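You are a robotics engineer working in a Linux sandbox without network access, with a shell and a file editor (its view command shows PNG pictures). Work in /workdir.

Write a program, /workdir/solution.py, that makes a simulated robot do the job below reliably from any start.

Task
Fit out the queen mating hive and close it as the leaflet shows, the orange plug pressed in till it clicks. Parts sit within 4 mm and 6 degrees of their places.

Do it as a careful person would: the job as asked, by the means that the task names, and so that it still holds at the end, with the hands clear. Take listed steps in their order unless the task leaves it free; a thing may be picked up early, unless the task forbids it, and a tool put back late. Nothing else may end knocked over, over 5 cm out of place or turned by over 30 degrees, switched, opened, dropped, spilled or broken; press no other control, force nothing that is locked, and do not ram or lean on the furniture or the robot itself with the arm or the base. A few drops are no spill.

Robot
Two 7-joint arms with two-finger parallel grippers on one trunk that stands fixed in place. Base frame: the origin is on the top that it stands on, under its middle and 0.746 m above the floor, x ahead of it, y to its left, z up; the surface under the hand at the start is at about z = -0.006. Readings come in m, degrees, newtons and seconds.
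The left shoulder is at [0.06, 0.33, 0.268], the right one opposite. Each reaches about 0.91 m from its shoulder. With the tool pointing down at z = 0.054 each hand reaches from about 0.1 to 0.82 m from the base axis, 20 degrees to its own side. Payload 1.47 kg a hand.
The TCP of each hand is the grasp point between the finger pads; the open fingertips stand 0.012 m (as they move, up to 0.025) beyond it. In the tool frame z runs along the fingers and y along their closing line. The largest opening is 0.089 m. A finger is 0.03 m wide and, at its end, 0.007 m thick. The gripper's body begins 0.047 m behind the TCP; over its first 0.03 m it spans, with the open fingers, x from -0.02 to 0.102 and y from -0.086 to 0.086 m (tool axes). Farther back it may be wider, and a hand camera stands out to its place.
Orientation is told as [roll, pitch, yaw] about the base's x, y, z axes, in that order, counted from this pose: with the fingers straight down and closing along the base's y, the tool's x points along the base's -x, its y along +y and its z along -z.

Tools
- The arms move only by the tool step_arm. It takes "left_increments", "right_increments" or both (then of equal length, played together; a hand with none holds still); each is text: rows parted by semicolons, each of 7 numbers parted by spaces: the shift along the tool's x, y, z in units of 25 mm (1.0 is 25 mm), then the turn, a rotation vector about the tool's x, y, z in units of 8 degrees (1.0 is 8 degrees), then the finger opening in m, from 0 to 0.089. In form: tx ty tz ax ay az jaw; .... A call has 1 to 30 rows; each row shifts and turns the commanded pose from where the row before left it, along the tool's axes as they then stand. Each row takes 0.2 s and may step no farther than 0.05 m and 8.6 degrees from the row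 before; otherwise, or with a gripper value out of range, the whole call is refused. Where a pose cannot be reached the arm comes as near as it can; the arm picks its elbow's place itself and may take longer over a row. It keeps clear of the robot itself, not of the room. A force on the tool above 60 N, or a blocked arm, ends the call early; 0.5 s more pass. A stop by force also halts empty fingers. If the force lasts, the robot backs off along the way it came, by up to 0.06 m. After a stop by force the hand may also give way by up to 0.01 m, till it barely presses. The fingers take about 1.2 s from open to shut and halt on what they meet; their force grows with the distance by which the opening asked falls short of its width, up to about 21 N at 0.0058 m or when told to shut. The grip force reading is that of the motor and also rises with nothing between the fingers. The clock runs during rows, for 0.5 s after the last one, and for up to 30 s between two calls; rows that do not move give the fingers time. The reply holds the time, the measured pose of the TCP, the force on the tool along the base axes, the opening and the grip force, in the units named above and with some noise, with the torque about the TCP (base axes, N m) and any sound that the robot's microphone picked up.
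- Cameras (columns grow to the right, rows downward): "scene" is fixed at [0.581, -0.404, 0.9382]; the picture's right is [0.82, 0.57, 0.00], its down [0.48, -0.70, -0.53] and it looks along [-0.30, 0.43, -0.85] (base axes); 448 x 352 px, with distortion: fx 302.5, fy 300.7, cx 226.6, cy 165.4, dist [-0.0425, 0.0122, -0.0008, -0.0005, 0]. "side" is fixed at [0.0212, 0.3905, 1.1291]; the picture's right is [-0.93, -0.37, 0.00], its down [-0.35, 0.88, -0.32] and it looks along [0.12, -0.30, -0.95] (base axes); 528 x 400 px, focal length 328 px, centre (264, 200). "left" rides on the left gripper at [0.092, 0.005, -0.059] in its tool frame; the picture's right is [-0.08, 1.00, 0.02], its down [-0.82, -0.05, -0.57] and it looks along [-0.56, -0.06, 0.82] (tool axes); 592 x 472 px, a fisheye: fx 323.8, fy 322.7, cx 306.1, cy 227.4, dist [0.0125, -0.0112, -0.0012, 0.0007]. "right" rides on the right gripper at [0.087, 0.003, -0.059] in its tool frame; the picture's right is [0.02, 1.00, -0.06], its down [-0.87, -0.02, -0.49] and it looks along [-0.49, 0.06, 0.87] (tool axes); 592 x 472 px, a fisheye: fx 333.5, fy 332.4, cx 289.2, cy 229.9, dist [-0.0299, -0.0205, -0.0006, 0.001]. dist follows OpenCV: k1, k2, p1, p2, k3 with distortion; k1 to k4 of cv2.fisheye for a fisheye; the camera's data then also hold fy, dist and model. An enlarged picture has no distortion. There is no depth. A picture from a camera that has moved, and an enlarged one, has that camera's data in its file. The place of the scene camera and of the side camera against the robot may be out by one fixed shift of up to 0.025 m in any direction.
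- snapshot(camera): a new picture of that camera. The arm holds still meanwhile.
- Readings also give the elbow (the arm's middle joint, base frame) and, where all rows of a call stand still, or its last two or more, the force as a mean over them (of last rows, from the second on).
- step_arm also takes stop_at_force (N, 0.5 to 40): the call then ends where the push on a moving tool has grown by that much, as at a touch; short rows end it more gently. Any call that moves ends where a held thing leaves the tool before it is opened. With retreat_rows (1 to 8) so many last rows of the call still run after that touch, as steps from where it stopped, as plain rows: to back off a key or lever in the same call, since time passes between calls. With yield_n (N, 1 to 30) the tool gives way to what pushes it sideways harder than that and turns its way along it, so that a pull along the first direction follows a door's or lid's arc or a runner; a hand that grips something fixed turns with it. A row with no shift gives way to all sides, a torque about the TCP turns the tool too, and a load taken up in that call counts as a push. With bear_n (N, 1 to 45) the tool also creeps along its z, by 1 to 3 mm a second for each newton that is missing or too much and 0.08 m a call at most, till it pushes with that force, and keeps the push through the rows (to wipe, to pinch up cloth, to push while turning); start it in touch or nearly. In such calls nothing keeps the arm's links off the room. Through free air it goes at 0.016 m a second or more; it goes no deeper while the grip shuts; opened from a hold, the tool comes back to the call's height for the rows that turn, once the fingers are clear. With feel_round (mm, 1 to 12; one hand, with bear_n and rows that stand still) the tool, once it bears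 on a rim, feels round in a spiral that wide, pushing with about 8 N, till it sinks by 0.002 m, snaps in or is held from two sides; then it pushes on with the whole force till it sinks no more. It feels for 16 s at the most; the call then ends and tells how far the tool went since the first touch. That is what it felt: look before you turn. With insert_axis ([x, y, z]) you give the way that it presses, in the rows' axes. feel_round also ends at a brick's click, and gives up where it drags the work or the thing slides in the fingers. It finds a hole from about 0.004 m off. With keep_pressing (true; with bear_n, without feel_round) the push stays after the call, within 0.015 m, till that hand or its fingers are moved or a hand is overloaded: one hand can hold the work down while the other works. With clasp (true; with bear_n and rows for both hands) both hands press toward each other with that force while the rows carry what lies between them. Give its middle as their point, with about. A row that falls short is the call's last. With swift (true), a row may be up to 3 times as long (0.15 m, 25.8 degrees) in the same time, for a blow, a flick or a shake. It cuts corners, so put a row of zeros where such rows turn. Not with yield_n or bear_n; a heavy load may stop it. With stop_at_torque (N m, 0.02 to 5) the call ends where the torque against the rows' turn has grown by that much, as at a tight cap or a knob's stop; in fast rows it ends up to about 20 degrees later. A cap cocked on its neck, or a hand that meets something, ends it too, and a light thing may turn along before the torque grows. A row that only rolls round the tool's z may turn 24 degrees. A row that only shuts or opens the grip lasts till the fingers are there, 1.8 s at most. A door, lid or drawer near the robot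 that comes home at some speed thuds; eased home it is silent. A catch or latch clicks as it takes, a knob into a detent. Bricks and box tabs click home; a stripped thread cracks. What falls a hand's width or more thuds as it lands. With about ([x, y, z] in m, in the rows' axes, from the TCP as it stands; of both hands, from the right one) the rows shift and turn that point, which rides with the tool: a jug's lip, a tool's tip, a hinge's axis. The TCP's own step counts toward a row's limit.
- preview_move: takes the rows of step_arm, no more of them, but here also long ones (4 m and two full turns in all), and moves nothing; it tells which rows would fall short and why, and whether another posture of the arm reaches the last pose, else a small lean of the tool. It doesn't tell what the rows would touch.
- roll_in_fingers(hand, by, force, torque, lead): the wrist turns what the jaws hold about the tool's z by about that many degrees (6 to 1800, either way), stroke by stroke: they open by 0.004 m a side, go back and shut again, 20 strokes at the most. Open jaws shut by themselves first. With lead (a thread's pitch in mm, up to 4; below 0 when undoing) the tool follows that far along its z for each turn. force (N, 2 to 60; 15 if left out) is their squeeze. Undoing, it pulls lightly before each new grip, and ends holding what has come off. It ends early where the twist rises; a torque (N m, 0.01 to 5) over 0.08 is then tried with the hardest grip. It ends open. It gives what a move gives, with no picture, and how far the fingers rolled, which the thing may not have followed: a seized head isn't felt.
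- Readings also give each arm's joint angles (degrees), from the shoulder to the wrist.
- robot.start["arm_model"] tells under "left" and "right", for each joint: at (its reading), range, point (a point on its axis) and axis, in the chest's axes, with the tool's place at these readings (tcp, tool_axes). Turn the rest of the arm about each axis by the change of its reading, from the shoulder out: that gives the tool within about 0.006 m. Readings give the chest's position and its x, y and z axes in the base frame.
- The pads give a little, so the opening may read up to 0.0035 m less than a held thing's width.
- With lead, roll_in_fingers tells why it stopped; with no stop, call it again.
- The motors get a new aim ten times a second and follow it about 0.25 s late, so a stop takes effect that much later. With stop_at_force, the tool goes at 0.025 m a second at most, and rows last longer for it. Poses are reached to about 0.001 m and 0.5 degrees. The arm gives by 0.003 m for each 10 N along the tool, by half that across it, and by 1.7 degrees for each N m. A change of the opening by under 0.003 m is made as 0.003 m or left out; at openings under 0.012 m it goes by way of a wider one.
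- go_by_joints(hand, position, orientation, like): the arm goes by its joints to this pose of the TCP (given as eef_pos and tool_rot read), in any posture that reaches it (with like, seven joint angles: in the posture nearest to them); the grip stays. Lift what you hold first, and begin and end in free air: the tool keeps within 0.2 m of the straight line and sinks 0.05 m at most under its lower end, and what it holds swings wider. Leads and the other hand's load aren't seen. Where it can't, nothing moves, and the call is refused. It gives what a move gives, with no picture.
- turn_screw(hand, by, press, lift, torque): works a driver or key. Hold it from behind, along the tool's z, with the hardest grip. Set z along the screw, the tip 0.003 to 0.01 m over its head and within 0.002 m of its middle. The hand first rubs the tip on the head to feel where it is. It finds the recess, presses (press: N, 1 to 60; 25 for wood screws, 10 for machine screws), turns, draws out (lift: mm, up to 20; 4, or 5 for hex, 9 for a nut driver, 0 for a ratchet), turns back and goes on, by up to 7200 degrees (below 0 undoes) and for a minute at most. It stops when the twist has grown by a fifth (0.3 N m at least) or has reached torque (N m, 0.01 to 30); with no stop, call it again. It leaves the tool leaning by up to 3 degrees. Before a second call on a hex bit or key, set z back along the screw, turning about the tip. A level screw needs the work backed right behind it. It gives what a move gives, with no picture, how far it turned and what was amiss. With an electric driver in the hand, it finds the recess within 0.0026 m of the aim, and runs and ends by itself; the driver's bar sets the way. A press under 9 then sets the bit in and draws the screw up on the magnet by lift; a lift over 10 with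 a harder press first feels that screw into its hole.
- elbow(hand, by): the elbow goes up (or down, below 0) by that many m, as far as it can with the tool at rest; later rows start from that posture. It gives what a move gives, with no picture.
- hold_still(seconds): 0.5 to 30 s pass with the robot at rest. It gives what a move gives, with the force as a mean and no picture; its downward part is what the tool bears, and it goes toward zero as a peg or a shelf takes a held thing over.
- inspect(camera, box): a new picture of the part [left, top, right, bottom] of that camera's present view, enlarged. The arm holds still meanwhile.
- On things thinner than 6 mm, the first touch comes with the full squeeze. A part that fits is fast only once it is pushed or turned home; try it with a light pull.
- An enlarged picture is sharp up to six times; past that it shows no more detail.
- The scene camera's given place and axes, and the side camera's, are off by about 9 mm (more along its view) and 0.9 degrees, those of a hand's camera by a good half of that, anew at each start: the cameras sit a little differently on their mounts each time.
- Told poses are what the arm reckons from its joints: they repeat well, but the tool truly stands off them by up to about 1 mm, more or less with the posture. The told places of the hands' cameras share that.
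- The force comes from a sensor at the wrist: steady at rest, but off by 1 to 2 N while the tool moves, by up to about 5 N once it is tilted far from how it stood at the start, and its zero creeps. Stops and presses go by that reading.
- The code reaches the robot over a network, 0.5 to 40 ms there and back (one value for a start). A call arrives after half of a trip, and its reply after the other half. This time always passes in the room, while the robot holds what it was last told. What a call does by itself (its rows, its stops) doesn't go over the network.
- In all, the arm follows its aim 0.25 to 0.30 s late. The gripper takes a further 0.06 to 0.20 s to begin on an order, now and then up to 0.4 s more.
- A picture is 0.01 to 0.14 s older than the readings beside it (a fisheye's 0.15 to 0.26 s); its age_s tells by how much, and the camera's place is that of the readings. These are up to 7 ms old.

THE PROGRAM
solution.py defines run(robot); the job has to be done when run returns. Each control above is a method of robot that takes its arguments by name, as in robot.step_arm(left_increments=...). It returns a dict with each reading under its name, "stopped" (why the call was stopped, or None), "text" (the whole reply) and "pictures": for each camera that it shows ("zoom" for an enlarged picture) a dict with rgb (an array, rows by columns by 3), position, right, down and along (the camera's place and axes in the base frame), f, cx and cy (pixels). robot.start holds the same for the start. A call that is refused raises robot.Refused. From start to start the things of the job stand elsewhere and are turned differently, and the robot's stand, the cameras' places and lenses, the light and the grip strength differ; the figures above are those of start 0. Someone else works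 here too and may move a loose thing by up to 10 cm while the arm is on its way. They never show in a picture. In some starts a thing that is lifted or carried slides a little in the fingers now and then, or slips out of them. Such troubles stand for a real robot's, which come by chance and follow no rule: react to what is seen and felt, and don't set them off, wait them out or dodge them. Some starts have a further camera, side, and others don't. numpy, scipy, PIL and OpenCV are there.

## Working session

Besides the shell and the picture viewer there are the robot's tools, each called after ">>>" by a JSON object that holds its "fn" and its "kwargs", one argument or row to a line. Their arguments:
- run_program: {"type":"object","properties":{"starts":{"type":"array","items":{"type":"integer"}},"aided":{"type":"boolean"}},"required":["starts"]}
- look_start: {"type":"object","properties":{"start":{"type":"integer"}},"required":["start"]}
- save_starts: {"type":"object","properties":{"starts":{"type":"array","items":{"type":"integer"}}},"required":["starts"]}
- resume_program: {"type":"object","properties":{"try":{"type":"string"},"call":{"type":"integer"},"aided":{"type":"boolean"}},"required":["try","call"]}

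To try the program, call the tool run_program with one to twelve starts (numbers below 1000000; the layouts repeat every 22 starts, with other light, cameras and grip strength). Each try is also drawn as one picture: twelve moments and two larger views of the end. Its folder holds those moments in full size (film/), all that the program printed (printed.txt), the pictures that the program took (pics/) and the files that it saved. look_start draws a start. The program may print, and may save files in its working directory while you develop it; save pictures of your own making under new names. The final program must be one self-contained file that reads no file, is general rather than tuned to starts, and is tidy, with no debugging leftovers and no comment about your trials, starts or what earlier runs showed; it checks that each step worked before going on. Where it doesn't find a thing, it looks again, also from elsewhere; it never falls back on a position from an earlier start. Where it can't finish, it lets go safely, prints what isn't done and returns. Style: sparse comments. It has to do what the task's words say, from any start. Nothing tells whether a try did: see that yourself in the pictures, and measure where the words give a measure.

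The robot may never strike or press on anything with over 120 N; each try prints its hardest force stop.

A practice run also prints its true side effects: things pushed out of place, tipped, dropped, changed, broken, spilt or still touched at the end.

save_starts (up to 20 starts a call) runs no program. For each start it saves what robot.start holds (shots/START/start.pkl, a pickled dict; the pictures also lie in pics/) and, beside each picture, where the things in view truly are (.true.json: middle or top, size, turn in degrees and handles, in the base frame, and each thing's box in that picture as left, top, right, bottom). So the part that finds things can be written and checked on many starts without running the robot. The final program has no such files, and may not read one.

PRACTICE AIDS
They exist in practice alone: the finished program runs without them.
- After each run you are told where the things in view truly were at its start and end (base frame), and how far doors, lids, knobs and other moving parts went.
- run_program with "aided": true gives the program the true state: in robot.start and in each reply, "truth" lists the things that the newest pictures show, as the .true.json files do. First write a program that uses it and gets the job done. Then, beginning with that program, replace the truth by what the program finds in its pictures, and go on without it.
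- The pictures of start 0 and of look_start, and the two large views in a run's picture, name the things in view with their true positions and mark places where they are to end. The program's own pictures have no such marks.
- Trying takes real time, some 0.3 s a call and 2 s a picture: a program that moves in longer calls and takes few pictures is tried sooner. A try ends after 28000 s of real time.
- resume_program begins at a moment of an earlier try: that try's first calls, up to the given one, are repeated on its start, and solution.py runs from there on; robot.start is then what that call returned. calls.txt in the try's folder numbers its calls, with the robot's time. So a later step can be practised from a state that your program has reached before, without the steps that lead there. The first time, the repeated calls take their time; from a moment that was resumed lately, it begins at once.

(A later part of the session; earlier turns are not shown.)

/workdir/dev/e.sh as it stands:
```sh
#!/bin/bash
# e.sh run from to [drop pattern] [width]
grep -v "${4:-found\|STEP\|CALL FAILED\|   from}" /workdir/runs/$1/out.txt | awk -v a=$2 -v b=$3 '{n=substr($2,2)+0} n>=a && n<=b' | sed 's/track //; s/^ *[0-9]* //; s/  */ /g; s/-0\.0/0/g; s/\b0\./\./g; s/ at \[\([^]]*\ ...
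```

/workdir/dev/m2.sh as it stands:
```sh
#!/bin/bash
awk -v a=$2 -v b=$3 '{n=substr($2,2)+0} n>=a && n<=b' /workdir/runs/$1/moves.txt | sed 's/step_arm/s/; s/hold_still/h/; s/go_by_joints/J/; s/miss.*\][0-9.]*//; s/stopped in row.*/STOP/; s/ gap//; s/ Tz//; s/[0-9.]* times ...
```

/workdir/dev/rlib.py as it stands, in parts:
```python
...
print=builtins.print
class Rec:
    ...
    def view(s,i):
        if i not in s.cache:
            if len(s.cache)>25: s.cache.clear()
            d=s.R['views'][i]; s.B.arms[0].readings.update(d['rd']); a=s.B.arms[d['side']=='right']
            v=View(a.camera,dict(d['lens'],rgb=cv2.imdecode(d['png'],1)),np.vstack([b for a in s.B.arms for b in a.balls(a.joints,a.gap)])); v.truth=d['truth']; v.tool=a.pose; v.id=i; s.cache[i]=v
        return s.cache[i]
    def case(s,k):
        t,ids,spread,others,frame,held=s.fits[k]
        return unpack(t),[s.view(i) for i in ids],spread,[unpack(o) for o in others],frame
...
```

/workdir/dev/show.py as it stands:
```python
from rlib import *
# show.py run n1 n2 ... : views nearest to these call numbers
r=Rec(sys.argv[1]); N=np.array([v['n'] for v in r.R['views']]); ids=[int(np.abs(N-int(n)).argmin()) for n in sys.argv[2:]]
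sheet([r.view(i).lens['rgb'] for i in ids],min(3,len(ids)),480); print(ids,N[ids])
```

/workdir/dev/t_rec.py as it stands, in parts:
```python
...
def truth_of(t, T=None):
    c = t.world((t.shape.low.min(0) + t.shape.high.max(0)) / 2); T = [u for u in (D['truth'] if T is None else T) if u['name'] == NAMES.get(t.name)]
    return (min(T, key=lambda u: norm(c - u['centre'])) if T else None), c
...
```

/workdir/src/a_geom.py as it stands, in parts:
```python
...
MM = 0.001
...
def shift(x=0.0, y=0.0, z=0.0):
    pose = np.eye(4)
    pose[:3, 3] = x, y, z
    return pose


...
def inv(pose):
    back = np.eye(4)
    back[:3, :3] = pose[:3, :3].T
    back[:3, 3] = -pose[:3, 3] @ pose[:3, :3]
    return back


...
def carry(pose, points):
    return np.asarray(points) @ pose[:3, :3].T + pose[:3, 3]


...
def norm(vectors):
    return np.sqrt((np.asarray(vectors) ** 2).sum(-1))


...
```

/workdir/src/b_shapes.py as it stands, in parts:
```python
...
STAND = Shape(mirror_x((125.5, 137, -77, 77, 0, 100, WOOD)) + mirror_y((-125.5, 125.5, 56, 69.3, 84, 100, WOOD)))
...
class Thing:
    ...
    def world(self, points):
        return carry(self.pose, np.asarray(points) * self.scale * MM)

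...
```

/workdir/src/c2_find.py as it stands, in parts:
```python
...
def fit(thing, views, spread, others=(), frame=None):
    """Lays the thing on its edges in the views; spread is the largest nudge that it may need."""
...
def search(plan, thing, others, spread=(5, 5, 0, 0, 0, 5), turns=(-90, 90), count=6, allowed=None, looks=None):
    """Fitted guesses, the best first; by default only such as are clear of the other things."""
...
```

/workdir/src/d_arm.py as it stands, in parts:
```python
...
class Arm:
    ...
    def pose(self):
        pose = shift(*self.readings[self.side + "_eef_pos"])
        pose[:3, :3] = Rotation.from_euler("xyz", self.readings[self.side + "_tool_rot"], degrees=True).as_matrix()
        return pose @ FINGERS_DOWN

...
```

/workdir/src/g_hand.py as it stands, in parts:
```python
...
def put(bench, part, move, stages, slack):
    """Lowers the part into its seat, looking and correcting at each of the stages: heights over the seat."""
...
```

```bash
cd /workdir && grep PLAN runs/031_start184/out.txt | sed -n 5,8p; awk '$4=="step_arm"' runs/031_start184/moves.txt | awk '{n=substr($2,2)+0} n>=940 && n<=1076' | sed 's/\[//g; s/\]//g' | awk '{printf "%s:%s,%s,%s F%s,%s,%s T%s| ", $1, $5,$6,$7, $8,$9,$10,$14}'; echo; cd dev; python3 show.py 031_start184 939 1076 1288
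```

```text
 397 #226 PLAN 4 excluder  right to box slant 15/15 drop 9 cost 11.6 
3663 #910 PLAN 5 excluder  right to box slant 30/30 drop 1 cost 4.7 at [-139 45 129] slant 55
4317 #1137 PLAN 6 excluder  right to box slant 15/15 drop 5 cost 2.9 at [-139 44 129] slant 55
4904 #1348 PLAN 7 excluder  right to box slant 15/15 drop 5 cost 2.9 at [-139 44 129] slant 55
3729:420.5,-418.4,195.8 F-0.5,-0.7,0.7 T0.03| 3732:430.2,-416.5,158.7 F-0.5,-0.9,0.6 T0.05| 3734:430.1,-416.7,159.2 F-0.6,-1.2,0.7 T0.01| 3735:430.1,-416.6,159.2 F0.4,-1.3,-2.3 T0.01| 3754:430.5,-416.7,159.6 F0.1,-1.1,-4.7 T0.00| 3769:430.1,-416.2,160.9 F1.7,-0.9,-6.1 T-0.09| 3783:430.1,-416.6,162.2 F1.6,1.2,-5.9 T0.02| 3808:430.3,-416.5,164.0 F2.2,-2.1,-6.6 T-0.10| 3817:430.6,-416.5,164.9 F3.9,0.1,-8.3 T-0.04| 3831:430.5,-415.9,165.9 F3.7,-0.7,-8.3 T-0.12| 3846:430.9,-416.5,168.0 F3.8,1.2,-8.1 T0.10| 3860:430.4,-416.5,168.9 F4.1,-1.1,-9.2 T-0.12| 3874:431.1,-416.6,170.6 F4.5,0.2,-9.3 T0.00| 3888:430.8,-416.9,171.6 F5.2,0.1,-10.3 T-0.09| 3903:430.6,-416.3,172.8 F4.1,-1.4,-10.4 T-0.11| 3917:430.8,-416.3,174.3 F6.4,0.2,-10.9 T-0.16| 3931:431.3,-416.3,175.5 F5.2,-0.3,-11.1 T-0.08| 3951:431.0,-416.6,176.5 F5.9,1.1,-11.3 T-0.03| 3965:430.7,-416.3,177.8 F4.9,-0.7,-11.0 T-0.17| 3979:430.5,-416.2,178.8 F5.7,0.0,-11.6 T-0.11| 3994:431.3,-416.5,181.2 F5.9,0.2,-11.7 T-0.08| 4008:431.0,-416.2,181.8 F6.9,0.3,-11.8 T-0.18| 4022:430.3,-416.0,182.9 F7.5,-0.1,-12.8 T-0.13| 4042:430.9,-416.7,184.7 F6.6,1.1,-12.1 T-0.06| 4056:431.3,-417.2,186.0 F6.0,-0.3,-12.8 T-0.17| 4076:431.3,-416.6,187.4 F6.0,-1.3,-12.8 T-0.18| 4096:431.2,-416.4,188.9 F5.7,-0.7,-12.1 T-0.08| 4115:430.8,-416.4,190.2 F7.2,-0.4,-12.8 T-0.18| 4140:430.6,-416.1,191.6 F6.8,-0.6,-12.6 T-0.17| 4160:431.4,-416.9,193.5 F6.7,0.5,-12.6 T-0.03| 4191:431.1,-416.8,195.3 F7.3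,0.3,-12.4 T-0.14| 4205:430.7,-416.9,195.9 F5.5,-0.4,-12.2 T-0.12| 4221:431.7,-417.0,197.8 F-0.8,-0.8,1.0 T0.04| 4223:430.7,-418.6,236.6 F-0.8,-0.8,0.5 T0.03| 
[65, 66, 85] [ 939 1076 1288]
```

View /workdir/view/a.jpg

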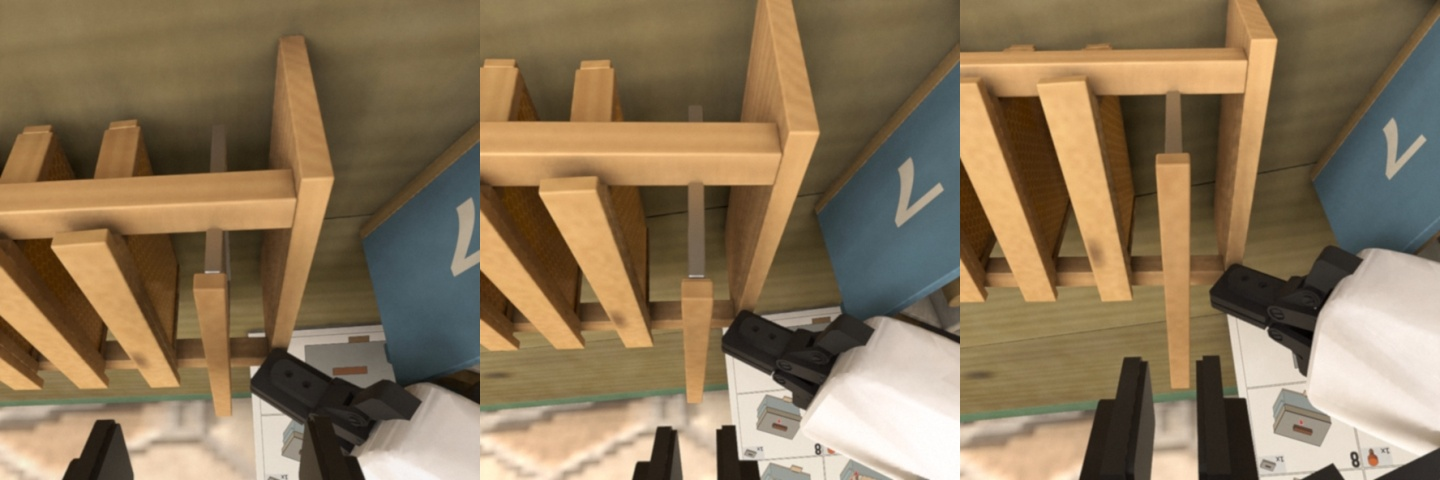

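```bash
cd /workdir/dev && ./e.sh 031_start189 735 850 "CALL\|   from\| box " 110; echo; ./e.sh 031_start189 1095 1165 "CALL\|   from\| frame \| float \| feeder \| excluder " 110; ./m2.sh 031_start189 1119 1123; echo; ./e.sh 031_start194 640 700 "CALL\|   from\| float \| feeder \| excluder " 110 | head -12; ./m2.sh 031_start194 655 662
```

```text
#738 45 excluder held .44 d [-3.1 -.2 2.1] [.1 2.5 0] err [.2 .6 -.1] y-.2 t3/2 
#747 47 excluder held .57 d [-.1 -1.0 0] [-1.2 .0 .1] err [1.2 .8 -.2] y-.3 t1/0 
#772 49 excluder held .54 d [.2 -.5 -.4] [-.3 .0 .0] err [1.4 .1 .2] y-.2 t0/1 
#797 51 excluder held .56 d [.1 -.2 .0] [-.1 -.1 -.1] err [2.2 .8 -.6] y0.0 t1/1 
#818 SAY excluder: the excluder does not go in
#825 53 excluder held .38 d [.2 .7 .1] [.6 0 .1] err [-.2 .6 .2] y-.2 t0/1 
#829 55 excluder held .38 d [.1 -.2 .1] [0 0 0] err [-.5 .7 .3] y-.3 t0/1 
#836 57 excluder held .49 d [0 .0 -.1] [0 .0 0] err [-.4 .3 -.2] y-.3 t0/1 
#843 59 excluder .75 d [.2 -.5 1.1] [-.4 -.7 -.1] err [1.0 1.0 .1] y-.2 t1/0 
#843 STEP 4 frame
#847 60 frame .67 d [-3.4 3.5 .7] [.1 -.7 -.8] err [1.9 1.0 .1] y0.1 t1/0 
#850 61 frame .65 d [-1.1 .1 -.5] [.2 .6 0] err [.9 1.1 -.4] y0.1 t1/0 

#1097 102 lid .53 d [.3 -.9 0] [0 0 .1] err [.7 1.3 -.4] y-.1 t0/0 
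#1100 103 lid .08 d [4.3 -3.2 0] [0 0 0] err [-22.9 91.1 -.4] y-.1 t0/0 NOT SEEN
#1100 SAY lid: the lid is not where it was
#1118 104 box .61 d [.6 .8 0] [.0 0 0] err [1.0 1.1 .4] y-.2 t0/0 
#1118 RUMMAGE lid True views 111-115 top .57 [.8 .8 -1.0] y-.2 t0/0 at [548 54 6] 29s
#1118 PLAN 11 lid left to box slant 8/8 drop 0 cost .1 
#1121 108 lid .59 d [.1 .6 0] [0 .0 0] err [1.0 1.4 -1.0] y-.2 t0/0 
#1122 SAY lid: the lid has something in its way
#1140 109 box .62 d [.2 .3 0] [.0 0 .0] err [1.2 1.4 .4] y-.2 t0/0 
#1140 RUMMAGE lid True views 117-121 top .57 [1.4 1.4 -.9] y-.2 t0/0 at [548 54 6] 29s
#1140 PLAN 12 lid left to box slant 15/15 drop 0 cost .3 
#1143 112 lid .63 d [-.6 .1 0] [0 0 0] err [.8 1.5 -.9] y-.2 t0/0 
#1146 113 lid .52 d [.2 -.3 .0] [0 0 0] err [1.0 1.2 -.9] y-.2 t0/0 
#1155 114 box .62 d [-.4 -.7 0] [0 .0 .0] err [.9 .7 .4] y-.2 t0/0 
#1155 115 lid held .42 d [-.2 .1 .2] [.0 -.2 .0] err [.4 1.2 -.2] y0.0 t0/0 
#1159 116 box .54 d [.5 .2 .0] [0 .0 0] err [1.4 1.0 .4] y-.2 t0/0 
#1159 117 lid held .45 d [.2 -.2 .1] [-.1 .1 .1] err [.4 .9 -.7] y-.3 t0/0 
2595 #1119 l J [547 52 222.0] [-0.3 -0.1 -0.7] 59.7 -0.02 
2596 #1120 l h [547 52 221.9] [-0.3 -0.1 -0.3] 59.7 -0.01 
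2596 #1121 l inspect [547 52 221.9] [-0.3 -0.1 -0.3] 59.7 0.00 
2603 #1122 l s [548 51 78.4] [0.0 0.2 0.5] 59.7 -0.01 STOP
2608 #1123 l s [546 51 183.2] [-0.2 0.2 -0.4] 59.7 -0.01 

#649 44 box .60 d [0 .0 .0] [.0 .0 0] err [-.2 -.4 -.7] y0.1 t0/0 
#649 STEP 4 frame
#649 PLAN 5 frame right to box slant 0/0 drop 1 cost .1 
#654 46 frame .23 d [3.0 -3.3 2.2] [1.2 2.0 -.2] err [1.4 -14.5 1.0] y0.4 t2/0 
#657 47 frame .24 d [2.0 -4.2 -2.1] [1.6 .6 .3] err [3.5 -18.7 -1.1] y0.7 t4/0 
#662 SAY frame: the frame is not between the fingers
#680 48 stand .32 d [1.5 9.4 .0] [.0 0 -.1] err [-.7 -.7 -.7] y0.6 t0/0 NOT SEEN
1922 #655 r s [427 -559 160.6] [1.4 -1.4 -0.6] 60.1 0.01 
1924 #656 r h [427 -559 160.7] [1.2 -1.5 -0.7] 60.1 0.01 
1924 #657 r inspect [427 -559 160.7] [1.2 -1.5 -0.7] 60.1 0.00 
1924 #658 r s [431 -566 158.4] [1.0 -1.7 -0.7] 27.9 0.00 
1927 #659 r s [430 -565 128.4] [0.9 -1.5 0.3] 28.5 0.01 STOP
1928 #660 r h [430 -565 128.4] [1.0 -1.6 -0.1] 28.5 0.01 
1929 #661 r s [430 -565 128.4] [1.0 -1.6 0.0] 28.5 0.01 
1930 #662 r s [430 -566 158.8] [1.1 -1.3 -0.7] 27.9 0.00 
```

```bash
cd /workdir/dev && cat > r43.py <<'E'
from rlib import *
import re
for f in sorted(glob.glob('/workdir/runs/031_*/out.txt')):
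    r=Rec(f.split('/')[-2]); k=None; out=[]
    for l in open(f):
        if m:=re.search(r'track (\d+) (frame|excluder)',l): k=int(m.group(1))
        if m:=re.search(r'lift (\S+) score (\S+) view (\d+)',l):
            part,_,_,others,_=r.case(k); v=r.view(int(m.group(3))); stand=[o for o in others if o.shape is STAND][0]; others.remove(stand); hand=v.tool[:3,3]
            part.pose=shift(z=hand[2]-.017-part.world((0,0,part.shape.height))[2])@part.pose
            s=fit(stand.put(shift(z=.006)@stand.pose),[v],(12,12,9,4,4,4),others+[part],shift(*hand)); lift=(carry(s.pose@inv(stand.pose),hand)-hand)[2]/MM
            t=fit(stand,[v],(12,12,0,0,0,4),others+[part],shift(*hand)); u,c=truth_of(t,v.truth); u0,c0=truth_of(stand,v.truth)
            out.append('%s>%.0f/%.2f L%.2f e%.0f>%.0f'%(m.group(1),lift,s.score,t.score,norm(c0-u['centre'])/MM,norm(c-u['centre'])/MM) if u else '?')
    print(f[-11:-8],' | '.join(out),flush=True)
E
python3 r43.py
```

```text
176 1.6>1/0.54 L0.53 e8>1 | 0.8>1/0.63 L0.43 e8>1 | 0.7>1/0.61 L0.49 e8>1 | 0.8>1/0.62 L0.38 e8>0 | 0.6>1/0.62 L0.52 e8>0
177 0.4>0/0.61 L0.61 e1>1 | 0.5>0/0.65 L0.51 e1>1 | 0.5>0/0.63 L0.50 e1>1 | 0.4>0/0.61 L0.54 e1>1 | 0.5>1/0.61 L0.56 e2>2
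178 -0.1>-0/0.64 L0.62 e1>1 | 0.3>0/0.66 L0.54 e1>1 | 0.3>0/0.72 L0.66 e1>1 | 0.3>-0/0.57 L0.54 e1>1 | 0.5>0/0.69 L0.52 e1>1
181 -1.3>-1/0.73 L0.38 e2>1 | -1.3>-1/0.64 L0.40 e2>1 | -1.4>-1/0.60 L0.37 e1>1 | 11.3>12/0.54 L0.24 e8>9 | -0.7>-1/0.58 L0.47 e1>1 | 9.3>9/0.61 L0.14 e11>13 | -1.1>-1/0.56 L0.35 e1>1
182 2.0>3/0.50 L0.43 e2>1 | 1.3>1/0.56 L0.46 e1>2 | -0.1>-0/0.61 L0.60 e2>1 | 0.3>0/0.63 L0.51 e2>1 | 0.2>0/0.64 L0.61 e2>1 | -0.2>-0/0.62 L0.61 e2>1
184 10.8>11/0.45 L0.20 e8>10 | 10.3>10/0.46 L0.22 e8>9 | -0.8>-1/0.58 L0.52 e3>2 | 0.6>1/0.51 L0.48 e2>2 | 0.7>1/0.57 L0.35 e2>2 | 0.2>0/0.65 L0.46 e1>1 | 0.6>1/0.61 L0.37 e1>1
187 -0.7>-0/0.62 L0.49 e1>2 | -0.4>-0/0.59 L0.53 e1>1 | -0.8>-1/0.57 L0.42 e2>2 | -0.7>-1/0.55 L0.46 e1>1 | -1.2>-1/0.51 L0.41 e1>1
188 1.6>2/0.58 L0.57 e2>1 | 0.6>1/0.66 L0.45 e3>1
189 1.7>1/0.60 L0.62 e5>2 | 0.2>0/0.62 L0.58 e6>2 | -0.2>-0/0.64 L0.60 e6>0 | 0.5>0/0.70 L0.68 e7>2 | -0.1>-0/0.62 L0.62 e7>1
191 0.3>0/0.70 L0.69 e1>1 | -0.9>-1/0.59 L0.53 e1>1 | -0.2>-0/0.47 L0.47 e1>2 | -0.0>0/0.47 L0.47 e1>1 | -0.7>-1/0.49 L0.39 e1>1
194 3.2>1/0.53 L0.52 e10>1 | -0.6>-1/0.55 L0.55 e1>2 | 0.4>0/0.63 L0.52 e1>1 | -0.0>-0/0.62 L0.55 e1>1 | 0.3>0/0.56 L0.47 e1>1
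197 3.6>1/0.58 L0.54 e7>2
```

```bash
cd /workdir && cat build.sh && wc -l src/*.py dev/t_*.py && cat src/h_job.py
```

```text
#!/bin/bash
# usage: build.sh [dev tails...]
cd /workdir
python3 - "$@" <<'PY'
import sys,glob
parts=[open(f).read().strip('\n') for f in sorted(glob.glob('src/*.py'))]+[open('dev/'+f+'.py').read() for f in sys.argv[1:]]
open('solution.py','w').write('\n\n\n'.join(parts)+'\n')
PY
python3 -c "import solution"
   107 src/a_geom.py
   159 src/b_shapes.py
   113 src/c1_view.py
   253 src/c2_find.py
   297 src/d_arm.py
   273 src/e_bench.py
   255 src/f_plan.py
   286 src/g_hand.py
    94 src/h_job.py
    18 dev/t_common.py
    20 dev/t_drop.py
     3 dev/t_len.py
   121 dev/t_pull.py
   106 dev/t_rec.py
     3 dev/t_res.py
    14 dev/t_seek.py
    48 dev/t_twist.py
    39 dev/t_twist2.py
  2209 total
# ---------------------------------------------------------------- the job

# In mm: each part's place in its host, the heights over it to look from, and how far above it it may be let go.
# Symmetry is the turn after which the part is the same.
Step = namedtuple("Step", "name place stages slack symmetry host", defaults=(180, "box"))
STEPS = [
    Step("feeder", (75.4, 0, 12.8), (120,), 5),
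    *(Step("float", (0, y, 3), (116,), 5, 90, "feeder") for y in (28.2, -28.2)),
    Step("excluder", (41, 0, 13), (120, 21), 4.5),
    *(Step("frame", (x, 0, 19), (114, 21), 4.5) for x in FRAME_X),
    Step("lid", (76.4, 0, 118), (11,), 3),
    Step("crown board", (-34.7, 0, 118), (13,), 3),
    Step("plug", (0, 0, -20), (32,), 10, 30, "crown board"),
    Step("roof", (0, 0, 100), (32,), 8),
]


def find_again(bench, thing, host, seat):
    if thing is bench.box:
        bench.seek(thing)
    elif thing.host not in bench.arms:
        bench.recover(thing, host, seat)
    thing.pinched &= thing.host is bench.stand


def press_plug(bench, plug):
    def clicked():
        return any(arm.clicks for arm in bench.arms)

    for down in presses(bench, plug.world((0, 0, PLUG.height)), bench.obstacles(plug))[:2]:
        with suppress(Failed):
            bear_down(bench, down, 10 if clicked() else 52, 0.05)
        back_off(bench)
        if clicked():
            return
    raise Lost(plug, "did not click")


def fit_part(bench, step):
    part = next(thing for thing in bench.things if thing.name == step.name and thing.host is not bench.box)
    host = next(thing for thing in bench.things if thing.name == step.host)
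    place, stages, slack = (np.multiply(value, host.scale[0] * MM) for value in (step.place, step.stages, step.slack))
    seats = [shift(*place) @ turn(z=yaw) for yaw in range(0, 360, step.symmetry)]
    trouble, troubles = None, []
    for _ in range(18):
        try:
            if isinstance(trouble, Lost):
                find_again(bench, trouble.thing, host, seats[0])
            elif move := plan_move(bench, part, host, seats):
                if part.host is not move.arm:
                    take(bench, part, move)
                put(bench, part, move, *((stages, slack) if move.host is host else ([0.01], 0.005)))
            else:
                if part.bottom < bench.level + 0.005 and part.score > SURE:
                    drag_clear(bench, part)
                raise Lost(part, "cannot be gripped where it lay")
            if seated(part, host, seats) and not isinstance(trouble, Slipped):
                if part.shape is PLUG:
                    press_plug(bench, part)
                return
            trouble = None
        except Failed as failure:
            trouble = failure
            troubles.append(str(trouble))
            print(f"{step.name}: {trouble}")
            back_off(bench)
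            if troubles.count(str(trouble)) >= trouble.times:
                break
    raise Failed(f"the {step.name} could not be put in its place")


def clear_hands(bench):
    """Sets down whatever is still held, and parks the arms."""
    for part in [arm.held for arm in bench.arms if arm.held]:
        seats = [*free_seats(bench, part), *free_seats(bench, part, righted=False)]
        if move := best_move(bench, part, bench.table, seats):
            with suppress(Failed):
                put(bench, part, move, [0.01], 0.01)
    back_off(bench)
    for arm in bench.arms:
        with suppress(Failed):
            bench.park(arm)


def run(robot):
    bench, done = Bench(robot), 0
    try:
        bench.survey()
        for step in STEPS:
            fit_part(bench, step)
            done += 1
    except Failed as trouble:
        print(f"Stopped: {trouble}. Not done: {', '.join(step.name for step in STEPS[done:])}.")
    clear_hands(bench)
```

```bash
cd /workdir && cat src/g_hand.py
```

```text
# ---------------------------------------------------------------- handling parts

DRIFT = (5, 5, 0, 0, 0, 2)
FREE_WEIGHT, RUBBING = 1.6, 4.8
NECK = 0.079
GIVE = np.array([0.15, 0.15, 0.43]) * MM
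NUDGES = [(0, 0, 0), (0, 1.3, 0), (0, -1.3, 0), (1.4, 0, 0.6), (-1.4, 0, 0.6), (-1.4, 0, -0.6), (1.4, 0, -0.6),
          (0, 2.5, 0), (0, -2.5, 0)]


def grasp(bench, arm, part, grip):
    """Goes down from above the part and shuts the fingers on it; gives the force reading of the empty hand."""
    part.missed.append(grip.pose)
    for jaw in (max(OPEN, grip.width + PLAY), grip.width + PLAY):
        view = arm.look(part.middle, part.radius + 0.02)
        if not bench.track(part, [view], ANYHOW if part.host else ON_TABLE) and view.covers(part):
            raise Lost(part)
        arm.jaw, goal = jaw, part.pose @ grip.pose
        if arm.feel(backed(goal, 0.04), 7, 0.01):
            raise Lost(part, "has something in its way")
    if not arm.feel(goal, 4, 0.004):
        arm.settle(goal)
    unladen = arm.weigh()
    if norm((arm.pose - goal)[:3, 3]) < 0.0035:
        arm.set_jaw(0)
    if abs(arm.gap - grip.width) > 0.004 or arm.gap < SHUT:
        arm.set_jaw(jaw)
        arm.line(backed(goal, 0.04), 0.01)
        raise Lost(part, "is not between the fingers")
    part.missed.pop()
    arm.held, arm.load, arm.grip = part, part.put(inv(arm.pose) @ part.pose), grip
    return unladen


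def take(bench, part, move):
    arm, start, giver = move.arm, move.start, move.start.giver
    if giver:
        if part.host is not giver.arm:
            take(bench, part, giver)
        bench.send(giver.arm, giver.end.joints)
    elif start.helper:
        bear_down(bench, start.helper, HOLD_DOWN, 0.024)
    else:
        bench.park(arm.other)
    arm.travel(start.hover, bench.no_go())
    part.home = part.pose
    if part.pinched:
        pull_free(bench, arm, part, move.grip)
    else:
        unladen = grasp(bench, arm, part, move.grip)
        if part.host is bench.stand and part.shape in HANGING and not draw_out(bench, arm, part, unladen):
            part.pinched = True
            raise Failed(f"the {part.name} is pinched in the stand")
    part.host, part.pinched = arm, False
    if giver:
        let_go(giver.arm, 0.06)
        giver.arm.set_jaw(OPEN)
    arm.feel(shift(z=0.015) @ arm.pose, 8, 0.004)
    arm.rise(max(arm.links(start.hover)[3][2, 3] - arm.pose[2, 3], 0), 0.015)
    if start.helper:
        arm.other.rise(0.04, 0.005)
        arm.other.sidestep(bench.no_go())
        arm.other.set_jaw(OPEN)


def depth_in(stand, arm):
    """How deep the held part still is between the stand's rails."""
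    return stand.at(z=100)[2, 3] - arm.borne().bottom


def stand_lift(bench, arm):
    """How far the stand has come up with the held part."""
    stand, hand = bench.stand, arm.pose[:3, 3]
    seen = fit(stand.put(shift(z=0.006) @ stand.pose), [arm.look(hand, 1)], (4, 4, 9, 4, 4, 3),
               [*bench.obstacles(stand), arm.borne()], shift(*hand))
    return (carry(seen.pose @ inv(stand.pose), hand) - hand)[2] if seen.score > SEEN else 0


def draw_out(bench, arm, part, unladen):
    """Lifts a part out of the stand; tells whether that worked, or else sets it back.

    If the rails pinch just a frame's neck, the stand's weight strips them off."""
    def hangs_free(seconds):
        return (unladen - arm.weigh(seconds))[2] < (RUBBING if part.pinched else FREE_WEIGHT)

    step = 0.003
    while (depth := depth_in(bench.stand, arm)) > 0 or step < 0.012:
        arm.rise(step, 0.004)
        if hangs_free(0.5):
            step = min(2 * step, 0.024)
            if step == 0.012 and (lift := stand_lift(bench, arm)) > 0.005:
                arm.rise(-lift, 0.002)
                return False
        elif not (part.shape is FRAME and depth > NECK * part.scale[2] and any(hangs_free(10) for _ in range(30))):
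            arm.rise(-step, 0.002)
            return False
    return True


def pull_free(bench, arm, part, grip):
    """Draws a pinched part up stroke by stroke, with a fresh grip for each, since it creeps out of the fingers."""
    depths = []
    while len(depths) < 3 or depths[-1] < depths[-3] - 0.002:
        unladen = grasp(bench, arm, part, grip)
        depths.append(depth_in(bench.stand, arm))
        if pull_steadily(bench, arm, unladen) and draw_out(bench, arm, part, unladen):
            return
        let_go(arm)
    raise Jammed(f"the {part.name} sticks fast between the stand's rails")


def pull_steadily(bench, arm, unladen):
    """One stroke: the hand rises a little whenever the pull has eased, and yields to twist.

    So a stand that tips is never lifted far. Tells whether the part has come loose."""
    course, hardest = arm.pose, min(HARDEST_PULL, 0.6 * arm.squeeze)
    last_stroke, peak, effort = depth_in(bench.stand, arm) < 0.018, 0, 0
    while (depth_in(bench.stand, arm) > 0.012 or last_stroke) and effort < 5000:
        pull = unladen - arm.force
        effort += 5 * max(pull[2], 2)
        if pull[2] > np.clip(peak, 1.9, hardest) - 0.7:
            arm.wait(5)
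            continue
        course = about(course[:3, 3], turn(z=3 * np.trunc(arm.torque[2] / 0.6))) @ course
        arm.line(shift(*(-pull * GIVE)[:2], arm.pose[2, 3] - course[2, 3] + 0.0015) @ course)
        peak = (unladen - arm.weigh(2))[2]
        if peak < min(pull[2] + 0.35, RUBBING):
            return True
    return False


def bear_down(bench, down, force, reach):
    """Sets the shut fingers down and pushes on till the force is reached or something clicks; gives the force."""
    arm = down.arm
    bench.send(arm, down.hover)
    arm.set_jaw(0)
    arm.line(shift(z=0.012) @ down.pose, 0.01)
    unladen, clicks = arm.weigh(), arm.clicks
    if not arm.feel(shift(z=-0.012) @ down.pose, 4, 0.002):
        raise Failed("the fingers met nothing to press on")
    for _ in np.arange(0, reach, 0.0015):
        push = arm.force - unladen
        if push[2] > force or arm.clicks > clicks:
            break
        arm.line(shift(*(push * GIVE)[:2], -0.0015) @ arm.pose)
    return (arm.force - unladen)[2]


def drag_clear(bench, part):
    for down, way in itertools.islice(drags(bench, part), 1):
        bear_down(bench, down, 3, 0.003)
        down.arm.feel(shift(*way) @ down.arm.pose, 8, 0.005)


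def let_go(arm, back=0.0):
    """Opens the fingers a little and slides them off, upward or straight back."""
    arm.held = arm.load = None
    arm.set_jaw(release_gap(arm.grip))
    arm.line(arm.pose @ (shift(z=-back) if back else shift(*arm.pose[2, :3] * [0.035, 0, 0.035])), 0.005)


def lift_clear(bench, arm):
    """Lets go of anything but a carried part, and lifts the hand over all that stands on the table."""
    if arm.jaw == 0 and arm.gap > SHUT and not (arm.held and arm.held.host is arm):
        let_go(arm)
    for _ in range(3):
        hand = arm.balls(arm.joints, arm.gap, arm.load)[0]
        lacking = bench.level + 0.17 - (hand[:, 2] - hand[:, 3]).min()
        if lacking > 0.003:
            arm.feel(shift(z=lacking) @ arm.pose, 6, 0.005)
    if not arm.load:
        arm.set_jaw(OPEN)


def back_off(bench):
    for arm in sorted(bench.arms, key=lambda arm: -arm.gap):
        with suppress(Failed):
            lift_clear(bench, arm)


def track_hosts(bench, host, views):
    """Brings the box, and the part in it that has the seat, up to date; gives what of them is missing."""
    def shows(thing, least):
        return any(bench.track(thing, [view], DRIFT, least=least) for view in views)

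    missing = None if host is bench.table or shows(bench.box, PLAIN[BOX]) else bench.box
    if host.host is bench.box:
        return None if shows(host, 0.27) else missing or host
    return missing


def track_load(bench, arm, views):
    """Finds how the load sits in the fingers; a hand's own camera sees a hanging part only edge-on."""
    def score(pose):
        return fit(part.put(pose), views, spread, bench.others(part), pose @ spot).score

    part, spot, spin = arm.borne(), arm.grip.spot, arm.grip.spin
    edge_on = part.shape in HANGING and len(views) == 1
    spread = (1, 1, 1, 1.5, 0.4, spin) if edge_on else (6, 1, 6, 1.5, 8, spin)
    if not edge_on and score(part.pose) < SEEN:
        turns = [turn(y=y) @ turn(z=z * spin) for y in range(-26, 27, 13) for z in (-2, 0, 2)]
        swung = max(part.pose @ spot @ turns @ inv(spot), key=score)
        part.pose = swung if score(swung) > SEEN else part.pose
    if bench.track(part, views, spread, part.pose @ spot, 0.15):
        arm.load = part.put(inv(arm.pose) @ part.pose)


def sight(bench, move, eyes):
    """Looks at the load and its seat; gives what of the seat's bearers is missing."""
    views = [eye.look((move.host.pose @ move.seat)[:3, 3] * [1, 1, 0] + (bench.level + 0.13) * UP, 0.2) for eye in eyes]
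    move.arm.borne()
    missing = track_hosts(bench, move.host, views)
    for view in views[1:]:
        bench.register(view)
    track_load(bench, move.arm, views)
    return missing


def over_seat(move, height, nudge=NUDGES[0]):
    return shift(z=height) @ move.host.at(*nudge[:2]) @ move.seat @ turn(z=nudge[2]) @ inv(move.arm.load.pose)


def altitude(move):
    return move.arm.pose[2, 3] - over_seat(move, 0)[2, 3]


def lower(move, height, slack):
    """Lowers the load to this height over its seat. Where it catches on a rim, it is slid aside till it goes on."""
    caught, would_swing = None, move.arm.held.shape is FLOAT
    for nudge in NUDGES[:1] if would_swing else NUDGES:
        if caught:
            move.arm.feel(over_seat(move, caught - 0.0007, nudge), 8, 0.001)
        if not move.arm.feel(over_seat(move, height or -0.005, np.divide(nudge, 2)), 2.5, 0.0025):
            return height > 0
        if altitude(move) < max(slack, height + 0.0025):
            return True
        if not caught or altitude(move) < caught - 0.004:
            caught = altitude(move)
    return False


def put(bench, part, move, stages, slack):
    """Lowers the part into its seat, looking and correcting at each of the stages: heights over the seat."""
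    def call_onlooker():
        if arm.other not in eyes and move.host is not bench.table:
            bench.onlooker(arm.other, part)
            eyes.append(arm.other)

    arm, eyes = move.arm, [move.arm]
    bench.send(arm, move.end.hover)
    if sight(bench, move, eyes):
        call_onlooker()
        if missing := sight(bench, move, eyes):
            raise Lost(missing)
    for height in (np.clip(altitude(move), stages[0], stages[0] + 0.025), stages[0]):
        arm.feel(over_seat(move, height), 4, 0.01)
    for stage, below in zip(stages, [*stages[1:], move.drop]):
        for _ in range(3):
            sight(bench, move, eyes)
            arm.settle(over_seat(move, stage))
            if lower(move, below, slack):
                break
            arm.line(over_seat(move, stage), 0.005)
            call_onlooker()
        else:
            raise Failed(f"the {part.name} does not go in")
    part.pose, part.host = move.host.pose @ move.seat, None if move.host is bench.table else bench.box
    let_go(arm)
    arm.jaw = OPEN
    arm.line(backed(arm.pose, 0.04), 0.02)
    if part.host:
        views = [eye.look(part.middle, part.radius + 0.04) for eye in eyes]
        track_hosts(bench, move.host, views)
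        if not bench.track(part, views, (4, 4, 12, 4, 4, 4), least=PLAIN[part.shape]):
            raise Lost(part)


def seated(part, host, seats):
    """Whether the part is in one of the seats; the plug stands proud till it is pressed."""
    proud = 0.011 if part.shape is PLUG else 0.003
    for seat in seats if part.host is (host.host or host) else ():
        place = part.put(host.pose @ seat)
        miss = part.middle - place.middle
        if norm(miss[:2]) < 0.0035 and miss[2] < proud and norm(rotvec(inv(place.pose) @ part.pose)) < 5:
            return True
    return False
```

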